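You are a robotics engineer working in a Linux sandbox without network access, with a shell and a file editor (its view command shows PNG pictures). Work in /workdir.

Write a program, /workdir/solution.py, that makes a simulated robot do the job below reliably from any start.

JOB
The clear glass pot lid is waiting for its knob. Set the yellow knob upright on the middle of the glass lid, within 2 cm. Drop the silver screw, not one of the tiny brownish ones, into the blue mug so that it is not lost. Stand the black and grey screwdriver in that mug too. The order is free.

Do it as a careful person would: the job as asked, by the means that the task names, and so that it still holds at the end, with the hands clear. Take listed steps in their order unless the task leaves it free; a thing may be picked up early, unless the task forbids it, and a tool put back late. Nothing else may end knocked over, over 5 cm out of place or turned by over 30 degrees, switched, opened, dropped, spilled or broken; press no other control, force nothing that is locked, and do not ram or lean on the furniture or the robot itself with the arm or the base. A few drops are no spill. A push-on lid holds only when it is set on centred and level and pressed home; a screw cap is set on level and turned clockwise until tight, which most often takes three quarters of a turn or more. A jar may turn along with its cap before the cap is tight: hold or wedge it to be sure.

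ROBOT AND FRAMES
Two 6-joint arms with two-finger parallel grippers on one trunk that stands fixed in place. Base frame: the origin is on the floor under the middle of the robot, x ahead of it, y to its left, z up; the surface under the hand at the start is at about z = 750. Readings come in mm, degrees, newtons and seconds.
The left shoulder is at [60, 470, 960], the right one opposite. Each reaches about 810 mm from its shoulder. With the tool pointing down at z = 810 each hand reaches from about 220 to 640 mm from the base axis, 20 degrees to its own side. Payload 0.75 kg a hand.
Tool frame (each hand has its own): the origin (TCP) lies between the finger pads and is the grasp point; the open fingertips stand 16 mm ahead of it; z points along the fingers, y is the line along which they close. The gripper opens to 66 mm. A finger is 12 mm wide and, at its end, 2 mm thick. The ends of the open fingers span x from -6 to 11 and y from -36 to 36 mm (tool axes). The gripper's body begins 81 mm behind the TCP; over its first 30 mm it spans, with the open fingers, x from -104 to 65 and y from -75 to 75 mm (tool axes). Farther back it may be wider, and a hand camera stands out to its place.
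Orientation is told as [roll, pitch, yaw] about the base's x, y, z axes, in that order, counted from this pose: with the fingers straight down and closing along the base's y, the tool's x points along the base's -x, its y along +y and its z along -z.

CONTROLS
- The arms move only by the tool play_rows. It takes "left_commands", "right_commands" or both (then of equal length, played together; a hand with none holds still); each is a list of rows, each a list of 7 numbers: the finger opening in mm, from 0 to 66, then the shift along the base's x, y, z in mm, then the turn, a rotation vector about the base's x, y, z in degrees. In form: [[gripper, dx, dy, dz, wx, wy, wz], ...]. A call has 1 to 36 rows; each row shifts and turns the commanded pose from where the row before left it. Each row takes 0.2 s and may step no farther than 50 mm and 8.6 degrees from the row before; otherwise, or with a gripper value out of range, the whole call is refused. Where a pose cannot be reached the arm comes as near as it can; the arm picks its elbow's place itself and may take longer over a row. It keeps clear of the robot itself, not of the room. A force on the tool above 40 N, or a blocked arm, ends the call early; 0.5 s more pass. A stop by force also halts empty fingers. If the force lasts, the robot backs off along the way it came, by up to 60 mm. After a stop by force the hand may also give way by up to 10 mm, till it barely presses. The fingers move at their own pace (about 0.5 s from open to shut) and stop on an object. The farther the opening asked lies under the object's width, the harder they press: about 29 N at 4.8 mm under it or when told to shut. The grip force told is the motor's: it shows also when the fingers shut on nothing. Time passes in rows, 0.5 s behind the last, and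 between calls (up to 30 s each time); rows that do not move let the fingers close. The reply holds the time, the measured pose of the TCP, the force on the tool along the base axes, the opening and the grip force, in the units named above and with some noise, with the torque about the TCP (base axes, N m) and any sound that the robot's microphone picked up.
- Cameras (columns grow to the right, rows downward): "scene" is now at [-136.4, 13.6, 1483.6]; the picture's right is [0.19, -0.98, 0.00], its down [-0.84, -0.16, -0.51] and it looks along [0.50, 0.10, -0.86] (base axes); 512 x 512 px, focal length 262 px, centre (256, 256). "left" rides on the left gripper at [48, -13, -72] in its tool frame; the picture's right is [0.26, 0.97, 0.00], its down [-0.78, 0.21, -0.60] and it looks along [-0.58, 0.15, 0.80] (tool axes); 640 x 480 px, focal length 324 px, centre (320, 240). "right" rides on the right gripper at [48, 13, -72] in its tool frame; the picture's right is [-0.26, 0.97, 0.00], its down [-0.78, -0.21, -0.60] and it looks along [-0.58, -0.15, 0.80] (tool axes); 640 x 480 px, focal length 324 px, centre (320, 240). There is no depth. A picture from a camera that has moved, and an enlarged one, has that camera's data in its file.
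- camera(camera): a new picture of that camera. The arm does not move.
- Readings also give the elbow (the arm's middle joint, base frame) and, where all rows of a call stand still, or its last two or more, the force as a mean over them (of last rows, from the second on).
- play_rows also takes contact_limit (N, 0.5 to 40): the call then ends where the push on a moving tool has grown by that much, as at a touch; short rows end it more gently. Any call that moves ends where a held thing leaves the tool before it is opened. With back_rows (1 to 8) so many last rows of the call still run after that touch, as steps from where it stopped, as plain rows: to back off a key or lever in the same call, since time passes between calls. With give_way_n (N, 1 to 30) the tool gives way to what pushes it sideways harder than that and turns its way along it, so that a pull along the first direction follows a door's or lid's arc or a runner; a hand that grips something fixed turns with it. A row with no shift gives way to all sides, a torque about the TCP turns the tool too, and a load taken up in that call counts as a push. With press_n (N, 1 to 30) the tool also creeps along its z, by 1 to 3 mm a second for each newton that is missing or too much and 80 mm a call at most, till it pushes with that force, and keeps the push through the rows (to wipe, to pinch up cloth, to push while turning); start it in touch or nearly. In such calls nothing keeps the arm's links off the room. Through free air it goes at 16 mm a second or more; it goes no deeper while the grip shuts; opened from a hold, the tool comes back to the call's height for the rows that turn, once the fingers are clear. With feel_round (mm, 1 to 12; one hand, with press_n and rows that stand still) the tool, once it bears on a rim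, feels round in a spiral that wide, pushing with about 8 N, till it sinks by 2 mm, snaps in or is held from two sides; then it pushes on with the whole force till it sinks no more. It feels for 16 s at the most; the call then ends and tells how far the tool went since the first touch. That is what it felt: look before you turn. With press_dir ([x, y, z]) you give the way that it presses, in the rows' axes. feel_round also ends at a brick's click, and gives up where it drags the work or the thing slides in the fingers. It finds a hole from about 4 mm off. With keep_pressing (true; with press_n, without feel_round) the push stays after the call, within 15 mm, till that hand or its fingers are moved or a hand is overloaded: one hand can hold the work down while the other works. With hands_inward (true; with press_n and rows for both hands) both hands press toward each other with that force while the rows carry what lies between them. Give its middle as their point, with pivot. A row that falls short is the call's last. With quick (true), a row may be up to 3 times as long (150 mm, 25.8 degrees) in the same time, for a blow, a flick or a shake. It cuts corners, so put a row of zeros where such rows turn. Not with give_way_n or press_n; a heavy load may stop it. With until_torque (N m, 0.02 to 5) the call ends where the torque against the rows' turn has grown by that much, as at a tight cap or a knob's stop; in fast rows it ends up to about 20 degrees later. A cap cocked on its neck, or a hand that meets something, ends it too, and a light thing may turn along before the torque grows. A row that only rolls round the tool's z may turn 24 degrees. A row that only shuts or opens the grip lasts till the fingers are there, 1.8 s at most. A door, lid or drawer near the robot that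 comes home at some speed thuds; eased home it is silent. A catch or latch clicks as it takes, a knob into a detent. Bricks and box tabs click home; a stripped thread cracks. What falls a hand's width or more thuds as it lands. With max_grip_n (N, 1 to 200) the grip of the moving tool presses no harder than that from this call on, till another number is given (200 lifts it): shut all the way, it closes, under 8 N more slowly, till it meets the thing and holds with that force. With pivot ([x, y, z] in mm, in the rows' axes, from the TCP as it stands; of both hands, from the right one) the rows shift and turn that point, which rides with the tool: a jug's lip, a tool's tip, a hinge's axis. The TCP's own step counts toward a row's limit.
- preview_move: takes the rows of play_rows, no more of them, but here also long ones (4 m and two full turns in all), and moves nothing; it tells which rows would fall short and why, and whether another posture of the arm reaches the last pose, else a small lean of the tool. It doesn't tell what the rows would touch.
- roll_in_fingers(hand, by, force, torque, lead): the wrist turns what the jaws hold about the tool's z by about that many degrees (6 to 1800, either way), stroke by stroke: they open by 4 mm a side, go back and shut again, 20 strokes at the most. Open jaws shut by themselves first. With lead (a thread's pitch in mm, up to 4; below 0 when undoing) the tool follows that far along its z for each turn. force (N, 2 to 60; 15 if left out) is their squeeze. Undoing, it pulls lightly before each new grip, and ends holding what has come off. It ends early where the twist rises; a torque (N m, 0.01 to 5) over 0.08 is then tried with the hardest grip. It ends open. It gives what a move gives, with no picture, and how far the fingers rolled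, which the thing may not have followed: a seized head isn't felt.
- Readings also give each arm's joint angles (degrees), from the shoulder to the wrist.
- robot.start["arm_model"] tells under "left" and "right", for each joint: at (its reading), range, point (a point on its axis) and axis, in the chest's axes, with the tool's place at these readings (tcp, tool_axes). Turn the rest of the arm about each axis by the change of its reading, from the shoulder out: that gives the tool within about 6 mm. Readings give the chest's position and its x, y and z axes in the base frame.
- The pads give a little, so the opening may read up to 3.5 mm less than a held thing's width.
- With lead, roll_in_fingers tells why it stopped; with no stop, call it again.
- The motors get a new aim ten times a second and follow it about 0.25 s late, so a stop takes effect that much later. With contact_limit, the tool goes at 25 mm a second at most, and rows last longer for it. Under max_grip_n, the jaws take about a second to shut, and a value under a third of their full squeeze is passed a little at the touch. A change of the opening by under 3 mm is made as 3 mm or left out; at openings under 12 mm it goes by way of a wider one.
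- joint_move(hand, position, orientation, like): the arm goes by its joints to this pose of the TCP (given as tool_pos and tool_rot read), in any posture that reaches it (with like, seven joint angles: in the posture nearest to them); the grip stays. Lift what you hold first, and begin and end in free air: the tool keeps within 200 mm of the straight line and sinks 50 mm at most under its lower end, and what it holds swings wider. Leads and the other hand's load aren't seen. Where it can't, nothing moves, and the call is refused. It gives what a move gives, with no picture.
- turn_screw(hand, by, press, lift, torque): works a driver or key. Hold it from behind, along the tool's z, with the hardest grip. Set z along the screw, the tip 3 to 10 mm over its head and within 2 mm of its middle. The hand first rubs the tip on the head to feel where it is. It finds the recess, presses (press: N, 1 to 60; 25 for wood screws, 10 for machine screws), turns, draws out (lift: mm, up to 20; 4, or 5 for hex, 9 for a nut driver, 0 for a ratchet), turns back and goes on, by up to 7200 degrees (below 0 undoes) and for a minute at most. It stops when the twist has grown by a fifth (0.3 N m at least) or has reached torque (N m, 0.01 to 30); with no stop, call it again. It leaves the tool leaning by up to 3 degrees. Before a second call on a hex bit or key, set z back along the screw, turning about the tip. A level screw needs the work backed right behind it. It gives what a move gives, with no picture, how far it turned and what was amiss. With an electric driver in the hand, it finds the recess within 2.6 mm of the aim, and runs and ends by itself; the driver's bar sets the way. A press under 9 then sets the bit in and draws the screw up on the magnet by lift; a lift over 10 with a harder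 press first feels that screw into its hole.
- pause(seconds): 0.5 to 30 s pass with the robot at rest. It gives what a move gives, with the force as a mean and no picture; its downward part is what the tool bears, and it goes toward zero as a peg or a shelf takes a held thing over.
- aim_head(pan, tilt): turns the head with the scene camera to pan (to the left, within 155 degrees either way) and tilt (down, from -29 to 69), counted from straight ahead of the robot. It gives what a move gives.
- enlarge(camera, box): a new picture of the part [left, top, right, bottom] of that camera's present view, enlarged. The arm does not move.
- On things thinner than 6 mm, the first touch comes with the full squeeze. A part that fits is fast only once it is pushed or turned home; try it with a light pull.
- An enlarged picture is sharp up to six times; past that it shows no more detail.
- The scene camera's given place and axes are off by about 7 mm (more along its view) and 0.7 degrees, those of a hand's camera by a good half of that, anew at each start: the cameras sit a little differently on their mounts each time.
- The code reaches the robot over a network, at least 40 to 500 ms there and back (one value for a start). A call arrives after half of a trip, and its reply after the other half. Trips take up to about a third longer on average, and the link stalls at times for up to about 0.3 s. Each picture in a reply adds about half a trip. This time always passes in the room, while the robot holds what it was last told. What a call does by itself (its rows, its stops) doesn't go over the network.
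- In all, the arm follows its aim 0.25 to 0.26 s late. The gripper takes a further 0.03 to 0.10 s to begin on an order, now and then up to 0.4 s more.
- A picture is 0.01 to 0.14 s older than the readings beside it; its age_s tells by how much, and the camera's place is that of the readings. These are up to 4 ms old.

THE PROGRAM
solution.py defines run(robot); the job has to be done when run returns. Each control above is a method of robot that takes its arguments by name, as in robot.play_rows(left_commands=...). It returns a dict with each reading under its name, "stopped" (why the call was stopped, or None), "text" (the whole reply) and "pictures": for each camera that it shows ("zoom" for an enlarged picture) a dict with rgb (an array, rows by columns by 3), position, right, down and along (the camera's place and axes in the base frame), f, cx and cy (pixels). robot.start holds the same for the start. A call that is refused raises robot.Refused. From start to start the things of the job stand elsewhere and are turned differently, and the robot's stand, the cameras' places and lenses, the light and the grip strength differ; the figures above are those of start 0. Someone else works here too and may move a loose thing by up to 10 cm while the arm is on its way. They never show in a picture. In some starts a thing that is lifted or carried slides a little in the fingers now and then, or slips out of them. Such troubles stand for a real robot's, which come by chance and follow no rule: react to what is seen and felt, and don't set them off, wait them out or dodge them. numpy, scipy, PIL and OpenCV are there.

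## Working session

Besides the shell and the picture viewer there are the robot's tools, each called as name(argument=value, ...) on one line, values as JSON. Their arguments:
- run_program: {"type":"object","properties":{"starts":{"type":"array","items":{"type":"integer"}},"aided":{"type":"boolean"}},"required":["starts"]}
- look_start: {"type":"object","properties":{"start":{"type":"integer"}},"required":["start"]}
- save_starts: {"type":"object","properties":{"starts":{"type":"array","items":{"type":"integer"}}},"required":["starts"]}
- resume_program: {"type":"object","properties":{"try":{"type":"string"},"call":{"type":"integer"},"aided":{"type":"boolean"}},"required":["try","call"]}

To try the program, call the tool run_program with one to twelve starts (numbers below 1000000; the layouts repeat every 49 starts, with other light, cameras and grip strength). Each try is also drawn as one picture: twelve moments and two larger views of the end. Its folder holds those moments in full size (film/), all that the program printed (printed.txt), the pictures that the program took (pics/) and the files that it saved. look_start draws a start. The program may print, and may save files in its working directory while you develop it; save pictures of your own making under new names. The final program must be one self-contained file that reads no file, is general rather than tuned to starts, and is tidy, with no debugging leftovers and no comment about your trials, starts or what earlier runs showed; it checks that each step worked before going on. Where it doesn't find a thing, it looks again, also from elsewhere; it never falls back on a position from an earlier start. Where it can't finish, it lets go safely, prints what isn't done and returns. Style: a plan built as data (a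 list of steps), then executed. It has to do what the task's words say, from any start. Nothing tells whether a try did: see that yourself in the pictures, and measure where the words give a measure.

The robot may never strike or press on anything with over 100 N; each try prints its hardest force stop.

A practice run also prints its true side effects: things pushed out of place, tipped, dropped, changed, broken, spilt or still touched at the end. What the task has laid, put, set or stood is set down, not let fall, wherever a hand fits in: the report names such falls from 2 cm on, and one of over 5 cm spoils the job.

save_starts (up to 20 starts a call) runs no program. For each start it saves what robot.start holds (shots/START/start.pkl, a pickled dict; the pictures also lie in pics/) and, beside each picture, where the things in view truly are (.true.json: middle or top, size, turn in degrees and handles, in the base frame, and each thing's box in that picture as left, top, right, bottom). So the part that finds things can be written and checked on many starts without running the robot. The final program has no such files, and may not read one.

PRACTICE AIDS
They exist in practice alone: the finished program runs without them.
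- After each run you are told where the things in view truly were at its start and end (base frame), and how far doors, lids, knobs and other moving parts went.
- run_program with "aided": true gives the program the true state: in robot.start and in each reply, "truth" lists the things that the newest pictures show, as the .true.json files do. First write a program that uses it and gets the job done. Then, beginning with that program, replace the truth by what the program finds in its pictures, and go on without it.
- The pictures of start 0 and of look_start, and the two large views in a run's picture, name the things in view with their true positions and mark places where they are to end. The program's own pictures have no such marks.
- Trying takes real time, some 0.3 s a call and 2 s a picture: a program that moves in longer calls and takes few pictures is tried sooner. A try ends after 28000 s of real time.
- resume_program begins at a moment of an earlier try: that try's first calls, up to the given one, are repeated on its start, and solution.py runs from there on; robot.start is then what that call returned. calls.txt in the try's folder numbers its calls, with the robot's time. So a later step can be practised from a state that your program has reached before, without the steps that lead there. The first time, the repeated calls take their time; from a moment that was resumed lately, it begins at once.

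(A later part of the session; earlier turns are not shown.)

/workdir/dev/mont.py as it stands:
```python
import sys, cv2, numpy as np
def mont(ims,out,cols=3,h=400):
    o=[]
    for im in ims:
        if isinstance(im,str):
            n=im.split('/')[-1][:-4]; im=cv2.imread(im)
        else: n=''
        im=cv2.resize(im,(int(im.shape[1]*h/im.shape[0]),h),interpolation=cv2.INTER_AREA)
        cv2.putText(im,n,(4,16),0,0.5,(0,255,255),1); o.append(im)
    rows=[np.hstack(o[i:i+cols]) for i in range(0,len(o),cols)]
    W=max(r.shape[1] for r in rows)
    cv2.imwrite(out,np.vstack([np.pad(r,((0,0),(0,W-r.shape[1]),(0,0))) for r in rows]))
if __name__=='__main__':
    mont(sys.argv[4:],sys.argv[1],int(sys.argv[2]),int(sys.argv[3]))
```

```bash
cd /workdir && cat src/f_job.py src/g_steps.py src/h_plan.py
```

```text
# ---------------------------------------------------------------- skills that the steps share

YAWS = range(-180, 180, 15)
SURVEYED, SEEN = 42, 15     # reach to spare toward a place known from the head's camera, or from the hand's
# Where a hand searches from: degrees from straight ahead toward the middle, and distance from its shoulder.
SEARCH = [(0, 190), (40, 220), (62, 340), (68, 470), (50, 540), (48, 430), (30, 340), (0, 330), (8, 470), (30, 510)]


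@dataclass
class Load:
    """What a hand holds: where and how it was taken, where it is to go, and its place in tool axes."""

    arm: Arm
    least_width: float
    pos: np.ndarray
    angles: tuple
    lifted: np.ndarray      # the joint angles at carrying height
    target: Find
    offset: np.ndarray


class Job:
    def __init__(self, robot):
        self.arms = [Arm(robot, "left"), Arm(robot, "right")]
        self.eyes = Eyes(robot)
        self.refusal = robot.Refused
        self.picture = None
        self.ready = False
        self.load = None
        self.approaches, self.failed_approaches = [], []
        self.doubted_spots = []
        self.screw_let_go = False

    @contextmanager
    def allowing_setbacks(self):
        """Report what goes wrong and carry on; the approach that led to it is shunned from then on."""
        self.approaches = []
        try:
            yield
        except (Trouble, self.refusal) as setback:
            print(f"Setback: {setback}.")
            self.failed_approaches += self.approaches[-1:]

    def survey(self):
        for arm in self.arms:
            arm.park()
        for arm in self.arms:
            if arm not in self.eyes.mount_errors:
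                self.eyes.calibrate(arm, (picture for picture, _ in self.sweep(arm, 270)))
                arm.park()
        self.picture = self.eyes.head(BENCH, BENCH_HALF)

    def sweep(self, arm, height):
        """Pictures of the bench from a hand, one after another, each with the middle of what it shows."""
        for angle, reach in SEARCH:
            yaw, arm.grip = -angle * np.sign(arm.chain.shoulder[1]), WIDE
            spot = at_height(arm.chain.shoulder + reach * heading(yaw), TABLE + height)
            arm.rise(spot[2])
            arm.travel(spot, tool_frame(yaw, 0 if reach < 450 else 15))
            yield self.eyes.hand(arm), spot + 80 * heading(yaw)

    def locate(self, finder, what, closely=None):
        """Find a thing in the last survey; failing that, search the bench with the hands' cameras.

        A small thing has a finder of its own for that, and is sought from lower down."""
        find = finder(self.picture, BENCH, BENCH_HALF)
        for arm in self.arms:
            if not find:
                views = self.sweep(arm, 165 if closely else 270)
                find = next(filter(None, ((closely or finder)(*view, 200) for view in views)), None)
                arm.park()
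        if not find:
            raise Trouble(f"the {what} is nowhere to be seen")
        return find

    def nearest_arm(self, point):
        return min(self.arms, key=lambda arm: flat_distance(arm.chain.shoulder, point))

    def room(self, *cleared):
        return Room(self.picture, find_lid(self.picture, BENCH, BENCH_HALF), cleared)

    def choose(self, arm, pos, choices, cost, slack, hover=TRAVEL):
        """The cheapest (cost, angles) with which the arm can bring the TCP down onto a place, or None.

        The arm should have `slack` to spare in its reach; doing with less costs more."""
        azimuth = bearing(pos - arm.chain.shoulder)
        shunned = [yaw for place, yaw in self.failed_approaches if flat_distance(place, pos) < 60]
        ranked = []
        for angles in choices:
            price = cost(angles) + (wrapped(angles[0] - azimuth) / 90) ** 2
            price += sum(4 for yaw in shunned if abs(wrapped(angles[0] - yaw)) < 25)
            ranked += [(price, slack, angles), (price + 30, slack / 3, angles)]
        for price, spare, angles in sorted(ranked):
            rot, far = tool_frame(*angles), pos + spare * heading(azimuth)
            postures = (arm.chain.posture(point, rot) for point in (far, look_from(far, rot, hover), pos))
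            if all(joints is not None and abs(joints[5]) < 166 and joints[4] > 15 for joints in postures):
                return price, angles
        return None

    def home_in(self, arm, finder, what, find, angles, heights, aside=0):
        """Look at a thing from each height in turn, and return where it is by the arm's own readings.

        The hand keeps the thing `aside` by that much toward its camera. If the thing has been moved,
        a loaded hand follows it; an empty one must plan its grasp anew."""
        self.approaches.append((find.point, angles[0]))
        arm.rise(min(heights[0], TRAVEL))
        rot, move, allowed = tool_frame(*angles), arm.travel, 55
        for height in heights:
            for _ in range(3 if self.load else 1):
                move(look_from(find.point - aside * rot[:, 0], rot, height), rot)
                self.check_load()
                before, find = find, finder(self.eyes.hand(arm), find.point, 170 if self.load else 80)
                if not find or flat_distance(find.point, before.point) < allowed:
                    break
            if not find or flat_distance(find.point, before.point) >= allowed:
                raise Trouble(f"the {what} is not where it was")
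            move, allowed = arm.go, 20
        return find

    def take(self, arm, what, find, target, widths, angles, carried_at):
        """Feel for what is under the open fingers, shut them, and lift the thing."""
        if not arm.touch_down(arm.pos[2] - 28):
            raise Trouble(f"the fingers found nothing under the {what}")
        arm.pinch()
        if not widths[0] < arm.width < widths[1]:
            raise Trouble(f"the fingers missed the {what}")
        offset = (find.point - arm.pos) @ arm.rot * [1, 0, 1]
        self.load = Load(arm, widths[0], arm.pos, angles, arm.joints, target, offset)
        arm.go(arm.pos + 25 * UP, pace=8)
        self.check_load()
        arm.rise(carried_at)
        self.load.lifted = arm.joints

    def check_load(self):
        if self.load and self.load.arm.width < self.load.least_width:
            self.load = None
            raise Trouble("the load slipped out of the fingers")

    def release(self, opening):
        self.check_load()
        self.load.arm.set_grip(opening)
        self.load = None

    def lay_down(self, pos, rot):
        """Lower the load until it rests, let go, and draw the hand back."""
        arm = self.load.arm
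        arm.go(pos + 28 * UP, rot)
        arm.go(pos + 12 * UP, rot, pace=10, within=3)
        self.check_load()
        if not arm.touch_down(pos[2] - 30):
            raise Trouble("nothing was there to set the load on")
        self.release(arm.width + 20)
        arm.go(arm.pos - 40 * arm.rot[:, 2], pace=12)

    def put_back(self, as_last_resort):
        """Set the load down where it was taken from or, as a last resort, right under the hand."""
        load, arm = self.load, self.load.arm
        arm.set_grip(0)
        self.check_load()
        if as_last_resort:
            arm.touch_down(TABLE)
            return self.release(WIDE)
        arm.rise(arm.chain.pose(load.lifted)[0][2])
        arm.take_posture(load.lifted)
        self.lay_down(load.pos, tool_frame(*load.angles))

    def start_afresh(self):
        """Get both hands empty and clear of the bench, and survey it; `ready` tells whether that worked."""
        self.ready = False
        for attempt in range(6):
            with self.allowing_setbacks():
                if self.load:
                    self.put_back(as_last_resort=attempt > 2)
                for arm in self.arms:
                    if arm.grip == 0:
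                        arm.set_grip(min(arm.width + 14, WIDE))
                self.survey()
                self.ready = True
                return


def look_from(point, rot, height):
    """The TCP's place at a height from which a point lies ahead of the fingers, well in the camera's view."""
    back = (height - point[2]) / -rot[2, 2]
    return at_height(point - back * rot[:, 2] + 0.15 * back * rot[:, 0], height)


def pinching(point, rot):
    """The TCP's place that puts the middle of the fingertips at a point."""
    return point - rot @ PINCH


def leaning(angles):
    return (angles[1] / 10) ** 2 + 2 * (angles[2] / 10) ** 2


def chosen(choice, what):
    """The angles of a choice that must have succeeded."""
    if not choice:
        raise Trouble(f"the {what} is out of reach")
    return choice[1]


# ---------------------------------------------------------------- the knob

KNOB_CARRY = TABLE + 72
KNOB_PINCH = 7.0       # height of the fingertips over the knob's foot
KNOB_TILT = 10         # how far from level the knob may be as it is set down


def knob_foot(point, lid):
    """The height of what the knob stands on: the bench or the lid's dome."""
    return TABLE + (LID_TOP - TABLE) * max(0.0, 1 - (flat_distance(point, lid.point) / 80) ** 2)


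def over_lid(job, arm, lid, room, pitches, held_pitch, slack):
    """How the hand can come down on the lid, leaning as nearly as it did when it took the knob."""
    pos = at_height(lid.point, LID_TOP + KNOB_PINCH + TIP)

    def cost(angles):
        return ((angles[1] - held_pitch) / 5) ** 2 + room.crowding(pos, tool_frame(*angles), 36)

    return chosen(job.choose(arm, pos, product(YAWS, pitches, [0]), cost, slack, KNOB_CARRY + 25), "lid")


def opening_for(knob, angles):
    """The fingers may close askew to the ridge, which then turns between them but needs more room."""
    return 30 + abs(wrapped(2 * (angles[0] - bearing(knob.axis)))) / 8


def knob_grasp(job, arm, knob, room, lid_pitch, slack):
    """A hold on the ridge that clears what is around, with about the lean that the lid needs."""
    point = knob.point + (KNOB_PINCH - 3) * UP

    def cost(angles):
        rot, opening = tool_frame(*angles), opening_for(knob, angles)
        mismatch = max(lid_pitch - angles[1], 0) / 3
        crowding = room.crowding(pinching(point, rot), rot, opening + 6)
        return leaning(angles) + ((opening - 30) / 4) ** 2 + mismatch ** 2 + crowding

    yaws = [bearing(knob.axis) + turned + off for turned in (0, 180) for off in range(-45, 46, 15)]
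    choices = product(yaws, range(lid_pitch - KNOB_TILT, lid_pitch + 21, 5), [-10, 0, 10])
    return chosen(job.choose(arm, point + TIP * UP, choices, cost, slack), "knob")


def pick_knob(job):
    lid, surveyed = job.locate(find_lid, "lid"), job.locate(find_knob, "knob")
    foot = knob_foot(job.picture.cast(surveyed.point, LID_TOP - 5), lid)
    surveyed.point = job.picture.cast(surveyed.point, foot + 3)
    room = job.room((surveyed.point, 45), (lid.point, 92))
    arm, finder = job.nearest_arm(lid.point), partial(find_knob, foot=foot)
    lid_pitch = over_lid(job, arm, lid, room, range(0, 41, 5), 0, SURVEYED)[1]
    arm.grip = WIDE
    angles = knob_grasp(job, arm, surveyed, room, lid_pitch, SURVEYED)
    knob = job.home_in(arm, finder, "knob", surveyed, angles, [TRAVEL])
    room.align(surveyed, knob)
    angles = knob_grasp(job, arm, knob, room, lid_pitch, SEEN)
    knob = job.home_in(arm, finder, "knob", knob, angles, [foot + 120, foot + 62])
    rot, arm.grip = tool_frame(*angles), opening_for(knob, angles)
    pos = pinching(at_height(knob.point, foot + KNOB_PINCH + 15 * abs(rot[2, 1])), rot)
    arm.go(pos + 22 * UP, rot, within=2)
    arm.go(pos + 7 * UP, rot, pace=10, within=2)
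    job.take(arm, "knob", replace(knob, point=at_height(knob.point, foot)), lid, (6, 22), angles, KNOB_CARRY)


def set_knob(job):
    arm, surveyed, pitch = job.load.arm, job.load.target, job.load.angles[1]
    room, pitches = job.room((surveyed.point, 92)), range(pitch - KNOB_TILT, pitch + KNOB_TILT + 1, 5)
    finder, lid = partial(find_lid, scales=(1.0, 1.02)), surveyed
    for slack in (SURVEYED, SEEN):
        angles = over_lid(job, arm, lid, room, pitches, pitch, slack)
        before, lid = lid, job.home_in(arm, finder, "lid", lid, angles, [KNOB_CARRY + 4], aside=-20)
        room.align(before, lid)
    rot = tool_frame(*angles)
    job.lay_down(at_height(lid.point, LID_TOP) - rot @ job.load.offset, rot)


def knob_is_set(job):
    lid = find_lid(job.picture, BENCH, BENCH_HALF)
    knob = lid and find_knob(job.picture, lid.point, 80, LID_TOP)
    return bool(knob) and knob.score > 0.6 and flat_distance(knob.point, lid.point) < 13


# ---------------------------------------------------------------- the screw

SCREW_OPENING = 28.0
SCREW_LOOK = TRAVEL - 15
RELAY_CARRY = TABLE + 70
INTO_MUG = MUG_TOP - 38     # height of the fingertips when the screw is let go


def over_mug(job, arm, mug, slack):
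    """How the hand can dip into the mug. It leans, so that the screw lands on its side."""
    pos = at_height(mug.point, MUG_TOP - 10)
    return job.choose(arm, pos, product(YAWS, [14, 20, 26], [0]), leaning, slack, MUG_TOP + 90)


def screw_grasp(job, arm, screw, room, slack):
    """A lying screw is pinched across its axis, a standing one from any side."""
    lying = abs(screw.axis[2]) < 0.7
    yaws = [bearing(screw.axis) + turned + off for turned in (0, 180) for off in (-12, 0, 12)] if lying else YAWS
    point = at_height(screw.point, TABLE)

    def cost(angles):
        rot = tool_frame(*angles)
        askew = (wrapped(2 * (angles[0] - bearing(screw.axis))) / 24) ** 2 + abs(angles[2]) if lying else 0
        return leaning(angles) + askew + room.crowding(pinching(point, rot), rot, SCREW_OPENING)

    choices = product(yaws, [-20, -10, 0, 8, 16, 24], [-14, -7, 0, 7, 14])
    return job.choose(arm, point + TIP * UP, choices, cost, slack)


def pinch_screw(job, arm, surveyed, angles, room, mug, carried_at):
    """Home in on the screw, feel for the bench around it, and pinch it by the head."""
    arm.grip = WIDE
    job.doubted_spots.append(surveyed.point)
    screw = job.home_in(arm, find_screw_closely, "screw", surveyed, angles, [SCREW_LOOK])
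    job.doubted_spots.pop()
    room.align(surveyed, screw)
    angles = chosen(screw_grasp(job, arm, screw, room, SEEN), "screw")
    rot, follower, arm.grip = tool_frame(*angles), ScrewFollower(), SCREW_OPENING
    screw = job.home_in(arm, find_screw_closely, "screw", screw, angles, [SCREW_LOOK], aside=15)
    screw = job.home_in(arm, follower, "screw", screw, angles, [TABLE + 95, TABLE + 55], aside=12)
    lowest = TABLE + SCREW_OPENING / 2 * abs(rot[2, 1]) + 5 * abs(rot[2, 0])
    for height in (20, 7, 7, 7, 7):
        middle = screw.point + 1.5 * screw.axis
        arm.go(pinching(at_height(middle, lowest + height), rot), rot, pace=12, within=1.5)
        screw = follower(job.eyes.hand(arm), screw.point)
        if not screw:
            raise Trouble("the screw is not between the fingers")
        if height < 10 and flat_distance(screw.point + 1.5 * screw.axis, arm.pos + arm.rot @ PINCH) < 1.5:
            break
    job.take(arm, "screw", screw, mug, (1.5, 17), angles, carried_at)


def relay_spot(giver, taker, room):
    """A roomy place nearby, with a clear way there, that both hands reach with upright fingers."""
    def cost(spot):
        beside, above = room.clearance(spot + np.array([[0, 0, -TIP], [0, 0, 70]]))
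        on_the_way = room.clearance(np.linspace(giver.pos, at_height(spot, RELAY_CARRY), 12))
        crowding = 4 * ramp(beside, 55, 15) ** 2 + 2 * ramp(above, 120, 50) ** 2 + ramp(on_the_way, 60, 20).sum()
        stretch = sum(ramp(flat_distance(spot, arm.chain.shoulder), limit, limit + 40) ** 2
                      for arm, limit in ((giver, 570), (taker, 535)))
        return crowding + 2 * stretch + flat_distance(spot, giver.pos) / 600

    return min((np.array([x, y, TABLE + TIP]) for x in range(240, 460, 20) for y in range(-100, 101, 20)), key=cost)


def relay_screw(job, giver, taker, room):
    """Lay the screw down where the other hand can take it."""
    spot = relay_spot(giver, taker, room)

    def cost(angles):
        return leaning(angles) + room.crowding(spot, tool_frame(*angles), 30)

    rot = tool_frame(*chosen(job.choose(giver, spot, product(YAWS, [0, 8, 16], [0]), cost, 0), "other hand"))
    giver.travel(at_height(spot, RELAY_CARRY), rot)
    job.lay_down(spot + 2 * UP, rot)
    job.survey()


def pick_screw(job):
    """Take the screw with a hand that reaches the mug; the other hand brings it nearer if need be."""
    for _ in range(4):
        mug = job.locate(find_mug, "mug")
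        takers = [arm for arm in job.arms if over_mug(job, arm, mug, SURVEYED)]
        if not takers:
            raise Trouble("the mug is out of reach")
        screw = job.locate(partial(find_screw, doubted=job.doubted_spots), "silver screw", find_screw_closely)
        room = job.room((screw.point, 14))
        grasps = {arm: grasp for arm in job.arms if (grasp := screw_grasp(job, arm, screw, room, SURVEYED))}
        if not grasps:
            job.doubted_spots.append(screw.point)
            continue
        arm = min(grasps, key=lambda arm: grasps[arm][0] + 25 * (arm not in takers))
        pinch_screw(job, arm, screw, grasps[arm][1], room, mug, SCREW_LOOK if arm in takers else RELAY_CARRY)
        if arm in takers:
            return
        relay_screw(job, arm, takers[0], room)
    raise Trouble("the screw could not be brought within reach of the mug")


def drop_screw(job):
    arm, mug = job.load.arm, job.load.target
    for slack, height in ((SURVEYED, MUG_TOP + 90), (SEEN, MUG_TOP + 45)):
        angles = chosen(over_mug(job, arm, mug, slack), "mug")
        mug = job.home_in(arm, find_mug, "mug", mug, angles, [height])
    rot = tool_frame(*angles)
    along = rot[:, 2] / -rot[2, 2]
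    outside = pinching(mug.point - 16 * along, rot)
    arm.go(outside, rot, within=3)
    arm.go(pinching(mug.point + (MUG_TOP - INTO_MUG) * along, rot), rot, pace=12)
    job.release(arm.width + 9)
    job.screw_let_go = True
    arm.go(outside, rot, pace=15)


def views_into(job, mug):
    """Pictures of the mug's floor from a hand, from one side after another, each with the mug as it shows there."""
    arm = job.nearest_arm(mug.point)
    arm.grip, azimuth = WIDE, bearing(mug.point - arm.chain.shoulder)
    for yaw in azimuth + np.array([0, 70, -70, 140, -140]):
        frames = [turn(lean * heading(azimuth - 90)) @ tool_frame(yaw) for lean in range(0, 31, 10)]
        poses = [(at_height(mug.point - rot @ [22, 0, -72], MUG_TOP + 45), rot) for rot in frames]
        pose = next((pose for pose in poses if arm.chain.posture(*pose) is not None), None)
        if pose:
            arm.travel(*pose)
            picture = job.eyes.hand(arm)
            if seen := find_mug(picture, mug.point, 100):
                mug = seen
                yield picture, mug


def screw_is_in_mug(job):
    """Look into the mug, unless the screw was not let go there and still shows on the bench."""
    let_go, job.screw_let_go = job.screw_let_go, False
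    if not let_go and find_screw(job.picture, BENCH, BENCH_HALF, job.doubted_spots):
        return False
    shows = any(speck_in_mug(*view) > 0.09 for view in views_into(job, job.locate(find_mug, "mug")))
    job.survey()
    return shows


# ---------------------------------------------------------------- the screwdriver

DRIVER_LEAN = 8.0
DRIVER_CARRY = TRAVEL + 20


def driver_grasp(job, arm, driver, room, slack):
    """The handle lies on the camera's side of the fingers, and they lean toward it where they can."""
    point = at_height(driver.point, TABLE + 3)

    def cost(angles):
        rot = tool_frame(*angles)
        askew = (angles[0] - bearing(driver.axis)) / 4
        return leaning(np.add(angles, [0, 20, 0])) + askew ** 2 + room.crowding(pinching(point, rot), rot, 30)

    choices = product(bearing(driver.axis) + np.array([-14, 0, 14]), range(-20, 11, 5), range(-30, 31, 10))
    return chosen(job.choose(arm, point + TIP * UP, choices, cost, slack), "screwdriver")


def pick_driver(job):
    mug, surveyed = job.locate(find_mug, "mug"), job.locate(find_driver, "screwdriver")
    arm = job.nearest_arm(mug.point)
    room = job.room(*[(surveyed.point + along * surveyed.axis, 12) for along in range(-24, 80, 12)])
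    arm.grip = WIDE
    angles = driver_grasp(job, arm, surveyed, room, SURVEYED)
    driver = job.home_in(arm, find_driver, "screwdriver", surveyed, angles, [TRAVEL])
    if driver.axis @ surveyed.axis < np.cos(np.radians(20)):
        raise Trouble("the screwdriver has been turned")
    room.align(surveyed, driver)
    angles = driver_grasp(job, arm, driver, room, SEEN)
    rot, arm.grip = tool_frame(*angles), 30
    driver = job.home_in(arm, find_driver, "screwdriver", driver, angles, [TABLE + 120, TABLE + 62])
    lowest = TABLE + 15 * abs(rot[2, 1]) + 5 * abs(rot[2, 0])
    centre = driver.point + rot[:, 2] * (driver.point[2] - lowest) / -rot[2, 2]
    arm.go(pinching(centre + 20 * UP, rot), rot, within=3)
    arm.go(pinching(centre + 7 * UP, rot), rot, pace=10, within=2)
    job.take(arm, "screwdriver", driver, mug, (1.5, 12), angles, DRIVER_CARRY)


def upright_frame(job, arm, hover):
    """The hand's yaw and frame that hold the screwdriver handle down, leaning a little away from the hand.

    The hand comes from the side: that keeps its wrist from straightening and the head camera's view free."""
    azimuth, view = bearing(hover - arm.chain.shoulder), bearing(hover - job.picture.position)
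    options = []
    for yaw in azimuth + np.arange(-60, 61, 10):
        rot = tool_frame(yaw, 90 - DRIVER_LEAN + job.load.angles[1])
        track = [arm.joints]
        for pos in (hover, at_height(hover, MUG_FLOOR + BUTT), hover - 80 * rot[:, 2]):
            leg = track and arm.chain.line(track[-1], pos, rot, 30)
            track = leg and track + leg
        if track and all(arm.chain.allows(joints) or joints[2] <= arm.joints[2] for joints in track):
            straightest = min(abs(joints[4]) for joints in track)
            cost = 8 * ramp(straightest, 35, 10) ** 2 + ((abs(wrapped(yaw - view)) - 80) / 25) ** 2
            options.append((cost + ((yaw - azimuth) / 60) ** 2, yaw, rot))
    if not options:
        raise Trouble("the hand cannot turn the screwdriver upright over the mug")
    return min(options)[1:]


def stand_driver(job):
    arm, mug, load = job.load.arm, job.load.target, job.load
    axis = tool_frame(*load.angles).T @ heading(load.angles[0])
    hover = at_height(mug.point, MUG_TOP + BUTT + 28)
    yaw, rot = upright_frame(job, arm, hover)
    wanted = turn(DRIVER_LEAN * heading(yaw + 90)) @ UP
    arm.go(hover - rot @ load.offset + BUTT * at_height(wanted, 0), rot, pace=22)
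    for _ in range(6):
        job.check_load()
        picture = job.eyes.head(mug.point + 75 * UP, 90)
        grip = arm.pos + arm.rot @ load.offset
        driver = find_held_driver(picture, job.picture, grip, arm.rot @ axis, arm.rot[:, 1])
        mug = find_mug(picture, mug.point, 150)
        if not driver or not mug:
            raise Trouble("the screwdriver and the mug are not both in view")
        butt = driver.point - BUTT * driver.axis
        miss = at_height(mug.point - 4 * heading(yaw), MUG_TOP + 28) - butt
        swing = np.degrees(np.cross(driver.axis, wanted) @ rot[:, 1])
        if flat_distance(miss, [0, 0]) < 5 and abs(swing) < 9:
            break
        righting = turn(swing * (abs(swing) >= 9) * rot[:, 1])
        held, rot = arm.pos - butt, righting @ rot
        arm.go(butt + miss + righting @ held, rot, within=2.5)
    else:
        raise Trouble("the screwdriver would not line up with the mug")
    resting = arm.pos + (MUG_FLOOR - butt[2]) * UP + at_height(miss, 0)
    arm.go(at_height(resting, arm.pos[2] - 45), rot, pace=10)
    arm.go(resting + 24 * UP, rot, pace=12, within=3)
    job.check_load()
    if not arm.touch_down(resting[2] - 30):
        raise Trouble("the screwdriver did not reach the mug's floor")
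    job.release(36)
    arm.go(arm.pos - 60 * rot[:, 2], pace=10)
    arm.go(at_height(arm.pos - 30 * rot[:, 2], TABLE + 280))


def driver_stands(job):
    """The screwdriver is gone from the bench, and its handle fills the mug's mouth."""
    mug = find_mug(job.picture, BENCH, BENCH_HALF)
    return bool(mug) and detail_in_mouth(job.picture, mug) > 0.075 and not find_driver(job.picture, BENCH, BENCH_HALF)


# ---------------------------------------------------------------- the plan

@dataclass
class Step:
    goal: str
    pick: callable
    place: callable
    is_done: callable


KNOB_STEP = Step("the knob stands on the middle of the lid", pick_knob, set_knob, knob_is_set)
PLAN = [
    KNOB_STEP,
    Step("the silver screw is in the mug", pick_screw, drop_screw, screw_is_in_mug),
    Step("the screwdriver stands in the mug", pick_driver, stand_driver, driver_stands),
]
ATTEMPTS = 7


def carry_out(job, step):
    """Try a step until a fresh look shows that it is done."""
    for _ in range(ATTEMPTS):
        if not job.ready:
            break
        with job.allowing_setbacks():
            step.pick(job)
            step.place(job)
        job.start_afresh()
        with job.allowing_setbacks():
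            if job.ready and step.is_done(job):
                return True
    return False


def run(robot):
    job = Job(robot)
    job.start_afresh()
    done = {step.goal: carry_out(job, step) for step in PLAN}
    if job.ready and not knob_is_set(job):
        done[KNOB_STEP.goal] = carry_out(job, KNOB_STEP)
    for goal, reached in done.items():
        print(("Done: " if reached else "NOT done: ") + goal)
```

```bash
cd /workdir && cat src/c_pics.py src/d_find.py src/e_room.py
```

```text
# ---------------------------------------------------------------- pictures

def ramp(value, zero, one):
    return np.clip((value - zero) / (one - zero), 0, 1).astype(np.float32)


def blur(image, sigma):
    return cv2.GaussianBlur(np.asarray(image, np.float32), (0, 0), max(sigma, 0.3))


def grown(mask, radius):
    size = 2 * int(round(radius)) + 1
    return cv2.dilate(mask.astype(np.uint8), cv2.getStructuringElement(cv2.MORPH_ELLIPSE, (size, size))) > 0


@dataclass
class Picture:
    """An image with its pinhole camera. `axes` holds right, down and along as rows; `free` is
    true where the robot itself does not block the view."""

    rgb: np.ndarray
    position: np.ndarray
    axes: np.ndarray
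    focal: float
    centre: np.ndarray
    free: np.ndarray = None

    @classmethod
    def of(cls, shot):
        axes = np.array([shot["right"], shot["down"], shot["along"]])
        return cls(shot["rgb"], np.array(shot["position"]), axes, shot["f"], np.array([shot["cx"], shot["cy"]]))

    def in_frame(self, origin, rot):
        """The same picture, with its camera told in another frame."""
        return replace(self, position=(self.position - origin) @ rot, axes=self.axes @ rot)

    def project(self, points):
        local = (np.asarray(points) - self.position) @ self.axes.T
        return self.centre + self.focal * local[..., :2] / np.maximum(local[..., 2:], 1e-3)

    def on_plane(self, point, normal):
        """Where each pixel's ray meets a plane."""
        rows, columns = np.indices(self.rgb.shape[:2]) + 0.5
        rays = (np.dstack([columns, rows]) - self.centre) / self.focal @ self.axes[:2] + self.axes[2]
        return self.position + rays * ((point - self.position) @ normal / (rays @ normal))[..., None]

    def cast(self, points, z):
        """Slide points along their lines of sight to a height."""
        rays = points - self.position
        return self.position + rays * (z - self.position[2]) / rays[..., 2:]

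    def sample(self, points, image):
        """An image's values at a 2-D array of points in space; zero where they are out of view."""
        pixels = np.clip(self.project(points) - 0.5, -9, 9999).astype(np.float32)
        return cv2.remap(np.asarray(image, np.float32), pixels, None, cv2.INTER_LINEAR)


@dataclass
class Find:
    """Where a thing was seen, which way its axis points, how well it matched (1 is perfect), and
    what share of its outline was in view."""

    point: np.ndarray
    axis: np.ndarray
    score: float
    in_view: float = 1.0

    def if_fits(self, fit, in_view):
        """Itself, if enough of the outline was in view and that part matched well; else None."""
        return self if self.in_view >= in_view and self.score >= fit * self.in_view else None


class Overhead:
    """Part of a picture redrawn from straight above, to scale at one height, with its colours sorted."""

    def __init__(self, picture, centre, half, step):
        self.picture, self.centre, self.step = picture, np.array(centre, float), step
        ticks = [np.arange(-int(h / step), int(h / step) + 1) * step for h in np.broadcast_to(half, 2)]
        self.points = self.centre + np.stack(np.meshgrid(*ticks, [0.0], indexing="ij"), -1)[:, :, 0]
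        pixels_per_step = step * picture.focal / np.linalg.norm(self.centre - picture.position)
        self.rgb = picture.sample(self.points, blur(picture.rgb, max(0.7, 0.4 * pixels_per_step)))
        self.seen = picture.sample(self.points, picture.free) > 0.99
        red, green, blue = np.moveaxis(self.rgb, -1, 0)
        self.warmth = (red - blue) / (red + blue + 8)
        self.yellow = ramp((green - blue) / (red + 8), 0.33, 0.43) * ramp(self.warmth, 0.2, 0.4)
        wooden = self.seen & (self.warmth > 0.3) & (self.yellow == 0)
        self.wood = float(np.median(self.warmth[wooden])) if wooden.sum() > 50 else 0.55
        self.blue = ramp(self.warmth, -0.15, -0.3)
        self.grey = ramp(self.warmth / self.wood, 0.75, 0.45) - self.blue

    def away(self, point):
        return np.linalg.norm((self.points - point)[..., :2], axis=-1)

    def slopes(self):
        """The relative change of brightness per mm, along x and along y."""
        return np.gradient(blur(np.log(self.rgb.mean(-1) + 8), 1.2), self.step)

    def outline(self, profile, axis, point, margin=0):
        """The silhouette of a turned solid, as a mask with `point` at its middle."""
        across = np.linalg.svd(axis[None])[2][1:]
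        angles = np.linspace(0, 2 * np.pi, 48, endpoint=False)
        circle = np.c_[np.cos(angles), np.sin(angles)] @ across
        rings = np.array([point + along * axis + radius * circle for along, radius in profile])
        cells = (self.picture.cast(rings, point[2]) - point)[..., 1::-1] / self.step
        half = (np.abs(cells).max((0, 1)) + margin).astype(int) + 1
        mask = np.zeros(2 * half[::-1] + 1, np.uint8)
        fine = cv2.resize(mask, None, fx=3, fy=3)
        for pair in zip(cells, cells[1:]):
            corners = np.round(3 * (np.vstack(pair) + half) + 1).astype(np.int32)
            cv2.fillConvexPoly(fine, cv2.convexHull(corners), 255)
        return cv2.resize(fine, mask.shape[::-1], interpolation=cv2.INTER_AREA).astype(np.float32) / 255

    def match(self, colour, profile, axes, softness, scales=(1,), reach=np.inf):
        """The place and axis at which a turned solid's outline best fits the edges of a colour."""
        sigma = softness / self.step
        edges = (colour - blur(colour * self.seen, sigma) / (blur(self.seen, sigma) + 1e-3)) * self.seen
        allowed = self.away(self.centre) <= reach
        finds = []
        for axis, scale in product(axes, scales):
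            mask = self.outline(np.array(profile) * scale, axis, self.centre, margin=3 * sigma)
            ideal = mask - blur(mask, sigma)
            kernel = blur(ideal, sigma / 4)
            scores = cv2.filter2D(edges, -1, kernel / (kernel * ideal).sum(), borderType=cv2.BORDER_CONSTANT)
            cell = np.unravel_index(np.argmax(scores * allowed), scores.shape)
            finds.append((scores[cell], cell, axis, kernel * ideal))
        score, cell, axis, weights = max(finds, key=lambda find: find[0])
        in_view = cv2.filter2D(np.float32(self.seen), -1, weights / weights.sum(), borderType=cv2.BORDER_CONSTANT)
        return Find(self.points[cell], axis, float(score), float(in_view[cell]))

    def blobs(self, mask):
        """Each connected patch of a mask, as (window into the view, patch within the window)."""
        labels, _ = ndimage.label(mask & self.seen)
        pad = int(8 / self.step) + 1
        for index, box in enumerate(ndimage.find_objects(labels), 1):
            window = tuple(slice(max(side.start - pad, 0), side.stop + pad) for side in box)
            yield window, labels[window] == index


# ---------------------------------------------------------------- finding the things
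# A profile lists (distance along the axis, radius). Each finder takes a picture, the middle of
# the area to search and its half size, and returns a Find or None.

KNOB = [(-3, 26), (3, 25)]
LID = [(0, 79.5), (1, 79.5)]
MUG_MOUTH = [(-0.5, 39.5), (0, 39.5)]
SCREW = [(-1.8, 2.4), (-0.3, 3.9), (1.4, 3.9), (1.5, 1.9), (11.5, 1.9), (13.3, 1.1)]
BUTT = 144.0
DRIVER = [(along - BUTT, radius) for along, radius in [
    (0, 7), (5, 12), (20, 14), (45, 14), (66, 12), (82, 10), (88, 10), (99, 13), (105, 12.5),
    (109, 8), (109.1, 2.8), (218, 2.8), (225, 0.8)]]
SCALES = np.arange(0.92, 1.11, 0.02)
LID_TOP = TABLE + 22
MUG_TOP, MUG_FLOOR = TABLE + 95, TABLE + 6


def level_axes(middle, span, step):
    return [heading(middle + offset) for offset in np.arange(-span, span + 0.1, step)]


def find_knob(picture, near, half, foot=TABLE):
    """The knob's disc; the axis runs along its ridge."""
    view = Overhead(picture, at_height(near, foot + 3), half, 1.0)
    yellow = view.yellow.copy()
    for window, patch in view.blobs(yellow > 0.5):
        if patch.sum() > 3600:
            yellow[window][grown(patch, 3)] = 0
    knob = view.match(yellow, KNOB, [UP], 5, SCALES).if_fits(0.55, 0.3)
    if not knob:
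        return None
    top = Overhead(picture, knob.point + 14 * UP, 24, 0.4)
    inner = (top.away(knob.point) < 17) & ~grown(~top.seen | (blur(top.yellow, 4) < 0.3), 3)
    slopes = np.stack(np.gradient(blur(top.rgb, 1.5), axis=(0, 1)), -1)[inner].reshape(-1, 2)
    slopes = slopes / np.sqrt(np.linalg.norm(slopes, axis=1, keepdims=True) + 0.5)
    knob.axis = np.r_[np.linalg.eigh(slopes.T @ slopes)[1][:, 0], 0]
    return knob


def find_lid(picture, near, half, scales=SCALES):
    view = Overhead(picture, at_height(near, TABLE + 2), half, 1.5)
    view.seen &= ~grown(view.yellow > 0.5, 3)
    return view.match(ramp(view.warmth / view.wood, 0.92, 0.55), LID, [UP], 8, scales).if_fits(0.5, 0.18)


def find_mug(picture, near, half):
    """The middle of the mug's mouth: a pale disc edged with blue."""
    view = Overhead(picture, at_height(near, MUG_TOP), half, 1.0)
    by_blue = ndimage.distance_transform_edt(view.blue < 0.5) < 85
    return view.match(view.grey * by_blue, MUG_MOUTH, [UP], 6, SCALES).if_fits(0.55, 0.3)


def find_driver(picture, near, half):
    """The lying screwdriver, by the place on its shaft where it is gripped; the axis points to its tip."""
    wide = Overhead(picture, at_height(near, TABLE + 12), np.add(half, 100), 3.0)
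    rough = wide.match(wide.grey, DRIVER, level_axes(0, 180, 4), 9)
    close = Overhead(picture, rough.point, 160, 1.0)
    return close.match(close.grey, DRIVER, level_axes(bearing(rough.axis), 5, 1), 4, reach=20).if_fits(0.55, 0.4)


def find_held_driver(picture, backdrop, grip, axis, hinge):
    """The screwdriver in the fingers, which may have let it swing about the line along which they close.

    `backdrop` is the same scene without it: where that is grey too, the change in brightness counts."""
    view, behind = (Overhead(shown, grip, 260, 1.5) for shown in (picture, backdrop))
    change = ramp(np.abs(np.log((view.rgb.mean(-1) + 8) / (behind.rgb.mean(-1) + 8))), 0.2, 0.4)
    colour = view.grey * np.where(grown(behind.grey > 0.4, 1), change, 1)
    axes = [turn(hinge * angle) @ axis for angle in range(-24, 49, 2)]
    return view.match(colour, DRIVER, axes, 5, reach=45).if_fits(0.3, 0.5)


def speck_in_mug(picture, mug):
    """How strongly the most marked speck stands out from the mug's plain floor."""
    view = Overhead(picture, at_height(mug.point, MUG_FLOOR + 4), 50, 0.5)
    through_mouth = np.linalg.norm((picture.cast(view.points, MUG_TOP) - mug.point)[..., :2], axis=-1) < 32
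    floor = view.seen & through_mouth & (view.away(mug.point) < 40)
    slopes = view.slopes()
    xx, xy, yy = (blur(a * b, 4) for a, b in [slopes[:1] * 2, slopes, slopes[1:] * 2])
    weaker_way = (xx + yy) / 2 - np.hypot((xx - yy) / 2, xy)
    return float(np.sqrt(weaker_way[floor].max(initial=0)))


def detail_in_mouth(picture, mug):
    """How much light and dark show in the mug's mouth: little if it is empty, much with a handle in it."""
    view = Overhead(picture, mug.point, 50, 0.5)
    return float(np.sqrt(np.mean(np.hypot(*view.slopes())[view.away(mug.point) < 31] ** 2)))


def screw_spots(picture, near, half):
    """Small grey patches that lie free on the wood, the most silvery first."""
    view = Overhead(picture, at_height(near, TABLE + 7), half, 0.7)
    shrunk = np.uint8(200 * np.clip(view.warmth[::4, ::4], 0, 1))
    around = cv2.resize(cv2.medianBlur(shrunk, 11), view.warmth.shape[::-1]) / 200
    paleness = 1 - view.warmth / np.maximum(around, 0.8 * view.wood)
    wooden = view.seen & (paleness < 0.25) & (view.yellow < 0.5)
    spots = []
    for window, patch in view.blobs(paleness > 0.35):
        amount = np.minimum(paleness[window][patch], 1).sum() * view.step ** 2
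        if 8 < amount < 110 and view.blue[window][patch].mean() < 0.1:
            ring = grown(patch, 6 / view.step) & ~grown(patch, 2 / view.step)
            if wooden[window][ring].mean() > 0.7 and view.seen[window][grown(patch, 2)].all():
                spots.append(Find(view.points[window][patch].mean(0), UP, float(amount)))
    return sorted(spots, key=lambda spot: -spot.score)


def screw_stances(picture, spot):
    """The screw's head from close by, were it standing on its tip, on its head, or lying.

    The axis points from the head to the tip."""
    lying = [0.986 * axis - 0.167 * UP for axis in level_axes(0, 180, 10)]
    views = [Overhead(picture, picture.cast(spot, TABLE + height), 28, 0.25) for height in (13.3, 1.8, 3.8)]
    return [view.match(view.grey, SCREW, axes, 1.5, reach=16) for view, axes in zip(views, ([-UP], [UP], lying))]


def find_screw(picture, near, half, doubted=()):
    """The silver screw, not at one of the doubted places; the brownish ones make much fainter spots."""
    spots = (spot for spot in screw_spots(picture, near, half) if spot.score > 30)
    return next((spot for spot in spots if all(flat_distance(spot.point, place) > 12 for place in doubted)), None)


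def find_screw_closely(picture, near, half):
    """The silver screw by its outline, in a hand camera's picture."""
    spots = [spot.point for spot in screw_spots(picture, near, half)[:4] if spot.score > 26]
    finds = [find for spot in spots for find in screw_stances(picture, spot) if find.score > 0.5]
    return max(finds, key=lambda find: find.score, default=None)


class ScrewFollower:
    """A finder that keeps to a screw already found, and judges its stance from all pictures together."""

    def __init__(self):
        self.evidence = np.zeros(3)

    def __call__(self, picture, near, half=None):
        finds = screw_stances(picture, near)
        self.evidence += [find.score for find in finds]
        return finds[np.argmax(self.evidence)].if_fits(0.3, 0.5)


def fingertip_corners(view, fingers):
    """The inner corner of each wide open fingertip that is next to the camera, from their mask in a view."""
    labels, _ = ndimage.label(ndimage.binary_opening(fingers, iterations=2))
    corners = []
    for side in (1, -1):
        root = labels.flat[np.argmin(view.away([-6, side * (WIDE / 2 + 12), 0]))]
        finger = view.points[labels == root] * [1, side, 1]
        front = finger[np.argmax(finger[:, 0] - 0.3 * finger[:, 1]), 0]
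        corners.append([front, side * finger[finger[:, 0] > front - 5, 1].min(), TIP])
    return np.array(corners)


# ---------------------------------------------------------------- cameras and free space

def gripper_points(opening):
    """Points on the outside of the fingers, the rail, the camera and its bracket, in tool axes."""
    points = []
    for back in range(0, 97, 12):
        depth, outer = 6 + 0.2 * back, min(opening / 2 + 2 + 0.45 * back, 75)
        points += product([PINCH[0] - depth, PINCH[0] + depth], [-outer, outer], [TIP - back])
    points += product([-30, 30], [-75, -40, 40, 75], [-78, -110])
    points += product([-104, -70], [-30, 0, 30], [-81, -110])
    points += product([35, 68], [-34, 0, 34], [-60, -110])
    return np.array(points, float)


class Eyes:
    """The head camera and the two hand cameras."""

    TILE_FOCAL = 1150

    def __init__(self, robot):
        self.robot = robot
        robot.aim_head(pan=5, tilt=52)
        self.whole = Picture.of(robot.camera(camera="scene")["pictures"]["scene"])
        self.mount_errors = {}

    def head(self, centre, half):
        """A sharp picture of an area, stitched from enlargements."""
        corners = [centre + np.r_[half * np.array(signs), 0] for signs in product([-1, 1], repeat=2)]
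        size = np.array(self.whole.rgb.shape[1::-1])
        pixels = np.clip(self.whole.project(corners), 0, size)
        low, high = pixels.min(0), pixels.max(0)
        side = round(size[0] * self.whole.focal / self.TILE_FOCAL)
        count = np.clip(np.ceil((high - low) / side - 0.25), 1, size // side).astype(int)
        left, top = np.clip((low + high - count * side) // 2, 0, size - count * side).astype(int).tolist()
        tiles = [[self.robot.enlarge(camera="scene", box=[x, y, x + side, y + side])["pictures"]["zoom"]
                  for x in range(left, left + count[0] * side, side)]
                 for y in range(top, top + count[1] * side, side)]
        picture = Picture.of(tiles[0][0])
        picture.rgb = np.vstack([np.hstack([tile["rgb"] for tile in row]) for row in tiles])
        picture.free = picture.on_plane(DECK_TOP * UP, UP)[..., 0] > DECK_FRONT
        return picture

    def hand(self, arm):
        """A picture from a hand, with its fingers masked out once its camera's true place is known."""
        shot = Picture.of(self.robot.camera(camera=arm.name)["pictures"][arm.name])
        if arm not in self.mount_errors:
            return replace(shot, free=np.ones(shot.rgb.shape[:2], bool))
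        shot.position = shot.position + arm.rot @ self.mount_errors[arm]
        x, y, _ = np.moveaxis(shot.in_frame(arm.pos, arm.rot).on_plane(TIP * UP, UP), -1, 0)
        outward = np.abs(y) - arm.width / 2
        between = (outward < -1.5) & (arm.width > 20)
        return replace(shot, free=between | (x > PINCH[0] + 6.5 - 0.2 * np.maximum(outward, 0)))

    def calibrate(self, arm, pictures):
        """Learn a hand camera's true place from the fingertips: they stay grey while the background changes."""
        fingers, error = True, np.zeros(3)
        for count, picture in enumerate(pictures, 1):
            local = picture.in_frame(arm.pos, arm.rot)
            view = Overhead(local, TIP * UP, [20, WIDE / 2 + 25], 0.25)
            fingers = fingers & (view.grey > 0.5)
            first, second = fingertip_corners(view, fingers)
            scale = arm.width / max(first[1] - second[1], 1)
            found = PINCH + [5, 0, 0] - scale * ((first + second) / 2 - local.position) - local.position
            if count >= 3 and abs(first[0] - second[0]) < 1.5 and np.abs(found).max() < 16:
                error = found
                break
        self.mount_errors[arm] = error


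class Room:
    """How far each point over the bench is from anything, judged from one head picture.

    Whatever is not wood is taken to be as tall as its outline allows, except for the lid with
    its knob, and for `cleared`: circles (middle, radius) around what is to be gripped."""

    STEP, TALLEST = 4.0, 105

    def __init__(self, picture, lid, cleared):
        view = Overhead(picture, BENCH, BENCH_HALF + 120, self.STEP)
        taken = (view.grey + view.blue + view.yellow) * view.seen > 0.4
        ceiling = np.full(taken.shape, self.TALLEST)
        if lid:
            ceiling = np.where(view.away(lid.point) < 92, 6 + 44 * ramp(view.away(lid.point), 85, 30), ceiling)
        for middle, radius in cleared:
            ceiling[view.away(middle) < radius] = 0
        self.origin = view.points[0, 0]
        column, layers = np.ones_like(taken), []
        for height in np.arange(0, self.TALLEST + 60, self.STEP):
            cells = self.cells(picture.cast(view.points + height * UP, TABLE), taken.shape)
            column = column & taken[cells] & (height < ceiling)
            layers.append(column)
        self.distance = ndimage.distance_transform_edt(~np.dstack(layers)) * self.STEP

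    def align(self, surveyed, seen):
        """Shift the room so that a thing of the survey lies where a hand has seen it."""
        self.origin = self.origin + at_height(seen.point - surveyed.point, 0)

    def cells(self, points, shape):
        index = np.round((points - self.origin) / self.STEP).astype(int)
        return tuple(np.clip(index[..., k], 0, length - 1) for k, length in enumerate(shape))

    def clearance(self, points):
        deck = np.linalg.norm(np.maximum(points[..., ::2] - [DECK_FRONT, DECK_TOP], 0), axis=-1)
        return np.minimum(self.distance[self.cells(points, self.distance.shape)], deck)

    def crowding(self, pos, rot, opening):
        """A cost that grows as the gripper in this pose comes near things."""
        gaps = self.clearance(pos + gripper_points(opening) @ rot.T)
        return float(12 * (ramp(gaps, 24, 0) ** 2).sum())
```

```bash
cd /workdir && cat dev/trace.py dev/ed.py dev/lg.py dev/show.py mk.sh; ls runs | tail -30
```

```text
import pickle, traceback
np.set_printoptions(precision=1, suppress=True, linewidth=200)
LOG, TRUTH, CALLS, STEPS = [], {}, [0], []
_print, _out = print, open('trace.txt', 'w')
def print(*a, **k):
    k.pop('file', None); _print(*a, **k, file=_out, flush=True)
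    if not str(a[0]).startswith(' '): _print(*a, **k)
class Spy:
    def __init__(self, robot): self._r = robot; self.start = robot.start; self.Refused = robot.Refused; self._note(robot.start)
    def _note(self, r):
        for t in r.get('truth') or []:
            old = TRUTH.get(t['name']); TRUTH[t['name']] = t
            if old and t['name'] != 'tiny screw' and (np.linalg.norm(np.subtract(old['centre'], t['centre'])) > 2.5 or abs(old.get('tilt',0)-t.get('tilt',0)) > 5):
                print(f"      [{CALLS[0]}] true {t['name']} {t['centre']} yaw {t.get('yaw')} tilt {t.get('tilt')}")
    def __getattr__(self, name):
        f = getattr(self._r, name)
        def call(**k):
            CALLS[0] += 1; r = f(**k); self._note(r)
            if r.get('stopped'): print(f"      [{CALLS[0]}] stopped", r['stopped'][:80], {k: r[k] for k in r if k.endswith(('t_force', 'tool_pos', 'angles'))})
            if 'ound' in r.get('text', ''): print(f"      [{CALLS[0]}]", [l for l in r['text'].splitlines() if 'ound' in l])
            return r
        return call
def _wrap(owner, name, after):
    f = getattr(owner, name) if not isinstance(owner, dict) else owner[name]
    def g(*a, **k):
        r = f(*a, **k); after(r, *a); return r
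    owner.__setitem__(name, g) if isinstance(owner, dict) else setattr(owner, name, g)
def _who(): return [f.name for f in traceback.extract_stack() if f.name not in ('g', 'call', '<lambda>', '_who', '_pic')][-3:]
def _pic(p, arm=None):
    ok, jpg = cv2.imencode('.png', p.rgb)
    LOG.append((CALLS[0], _who(), dict(p.__dict__, rgb=jpg, free=np.packbits(p.free)), arm and (arm.name, arm.pos, arm.rot, arm.width), dict(TRUTH)))
_wrap(Eyes, 'head', lambda r, *a: _pic(r))
_wrap(Eyes, 'hand', lambda r, s, arm: _pic(r, arm))
def _show(name):
    def after(r, *a):
        if _who()[-2] not in ('room', 'find_screw_closely'): print(f"   [{CALLS[0]}] {name}", r and f"{r.point} ax {r.axis} s{r.score:.2f} v{r.in_view:.2f}")
    return after
for _n in ('find_knob', 'find_lid', 'find_mug', 'find_driver', 'find_screw', 'find_screw_closely', 'find_held_driver'): _wrap(globals(), _n, _show(_n))
_wrap(Job, 'choose', lambda r, s, arm, *a: print(f"   choose {arm.name}", r and f'{r[0]:.1f} {np.array(r[1])}'))
_wrap(Arm, 'touch_down', lambda r, arm, *a: print(f"   [{CALLS[0]}] touch {r} {arm.pos} z/lag/F", *STEPS[-7:]) or STEPS.clear())
_wrap(Arm, 'set_grip', lambda r, arm, g: print(f"   [{CALLS[0]}] grip {arm.name} {g:.0f} -> {arm.width} at {arm.pos}"))
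_wrap(globals(), 'upright_frame', lambda r, job, arm, h: print(f'   upright yaw {r[0]:.0f} az {bearing(h - arm.chain.shoulder):.0f}'))
_wrap(globals(), 'speck_in_mug', lambda r, *a: print(f'   [{CALLS[0]}] speck {r:.3f}'))
_wrap(globals(), 'detail_in_mouth', lambda r, *a: print(f'   [{CALLS[0]}] detail {r:.3f}'))
_wrap(Eyes, 'calibrate', lambda r, s, arm, *a: print(f'   [{CALLS[0]}] mount {arm.name}', s.mount_errors[arm]))
_wrap(ScrewFollower, '__call__', lambda r, s, *a: print(f"   [{CALLS[0]}] follow", r and f"{r.point} ax {r.axis} s{r.score:.2f}", s.evidence.round(2).tolist()))
_follow = Arm.follow
def _f(self, track, free=True):
    try: _follow(self, track, free)
    finally:
        m = self.chain.pose(track[-1])[0] - self.pos
        if not free: STEPS.append(f'{self.pos[2]:.1f}/{-m[2]:.0f}/{self.force[2]:.0f}')
        if free and np.linalg.norm(m) > 7: print(f'      [{CALLS[0]}] MISS {self.name} {m} at {self.pos} lead {self.lead[1]} {self.lead[-1]}')
Arm.follow = _f
_run = run
def run(robot):
    try: _run(Spy(robot))
    except Exception: print(traceback.format_exc())
    finally: print('END', {k: (v['centre'], v.get('tilt')) for k, v in TRUTH.items() if k in ('lid knob', 'glass lid', 'silver screw', 'mug', 'cross-head screwdriver')}); pickle.dump(LOG, open('log.pkl', 'wb'))
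def sub(path, old, new):
    path='/workdir/src/'+path; s=open(path).read(); assert s.count(old)==1,(path,old,s.count(old)); open(path,'w').write(s.replace(old,new))
def between(path, a, b, new):
    path='/workdir/src/'+path; s=open(path).read(); i=s.index(a); j=s.index(b,i) if b else len(s); open(path,'w').write(s[:i]+new+s[j:])
import sys,pickle,glob,numpy as np,cv2
sys.path.insert(0,'/workdir/dev')
from mont import mont
def build(*names):
    src=''.join(open(f'/workdir/src/{n}').read() for n in names)
    import types
    m=types.ModuleType('sol'); sys.modules['sol']=m; exec(compile(src,'sol','exec'),m.__dict__); return m
def logs(pattern='010_*'):
    for d in sorted(glob.glob('/workdir/runs/'+pattern)):
        try: yield d.split('/')[-1],pickle.load(open(d+'/log.pkl','rb'))
        except FileNotFoundError: pass
import os
ALL=sorted(os.listdir('/workdir/src'))
def entries(run,S):
    for call,who,P,A,T in pickle.load(open(f'/workdir/runs/{run}/log.pkl','rb')):
        rgb=cv2.imdecode(P['rgb'],1); P=S.Picture(**dict(P,rgb=rgb,free=np.unpackbits(P['free'])[:rgb[...,0].size].reshape(rgb.shape[:2])>0))
        yield call,who,P,A,T
def shown(call,who,P,A,T,mask=True):
    im=np.uint8(np.clip(P.rgb[...,::-1]*1.25,0,255)).copy()
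    if mask: im[S_edge(P.free)]=(0,255,0)
    cv2.putText(im,f'{call} {who[-2] if len(who)>1 else who}',(5,im.shape[0]-10),0,im.shape[0]/600,(0,255,255),2); return im
def S_edge(m): return cv2.morphologyEx(m.astype(np.uint8),cv2.MORPH_GRADIENT,np.ones((2,2),np.uint8))>0
import sys; sys.path.insert(0,'/workdir/dev')
from lg import *
S=build(*ALL)
# usage: show.py cols height run:calls ...
ims=[]
for a in sys.argv[3:]:
    run,_,calls=a.partition(':')
    for e in entries(run,S):
        if not calls or any(int(c.split('-')[0])<=e[0]<=int(c.split('-')[-1]) for c in calls.split(',')): ims.append(shown(*e))
mont(ims,'/workdir/view/a.png',int(sys.argv[1]),int(sys.argv[2]))
#!/bin/bash
cd /workdir; cat src/[a-h]_*.py "$@" > solution.py; python3 -m py_compile solution.py && wc -l solution.py
009_start17
010_start0
010_start14
010_start19
010_start20
010_start22
010_start26
010_start5
010_start8
011_start0
012_start0
013_start0
014_start0
015_start0
016_start14
016_start17
016_start20
016_start8
017_start13
017_start14
017_start17
017_start20
017_start28
017_start6
018_start13
018_start17
018_start27
018_start28
018_start29
018_start6
```

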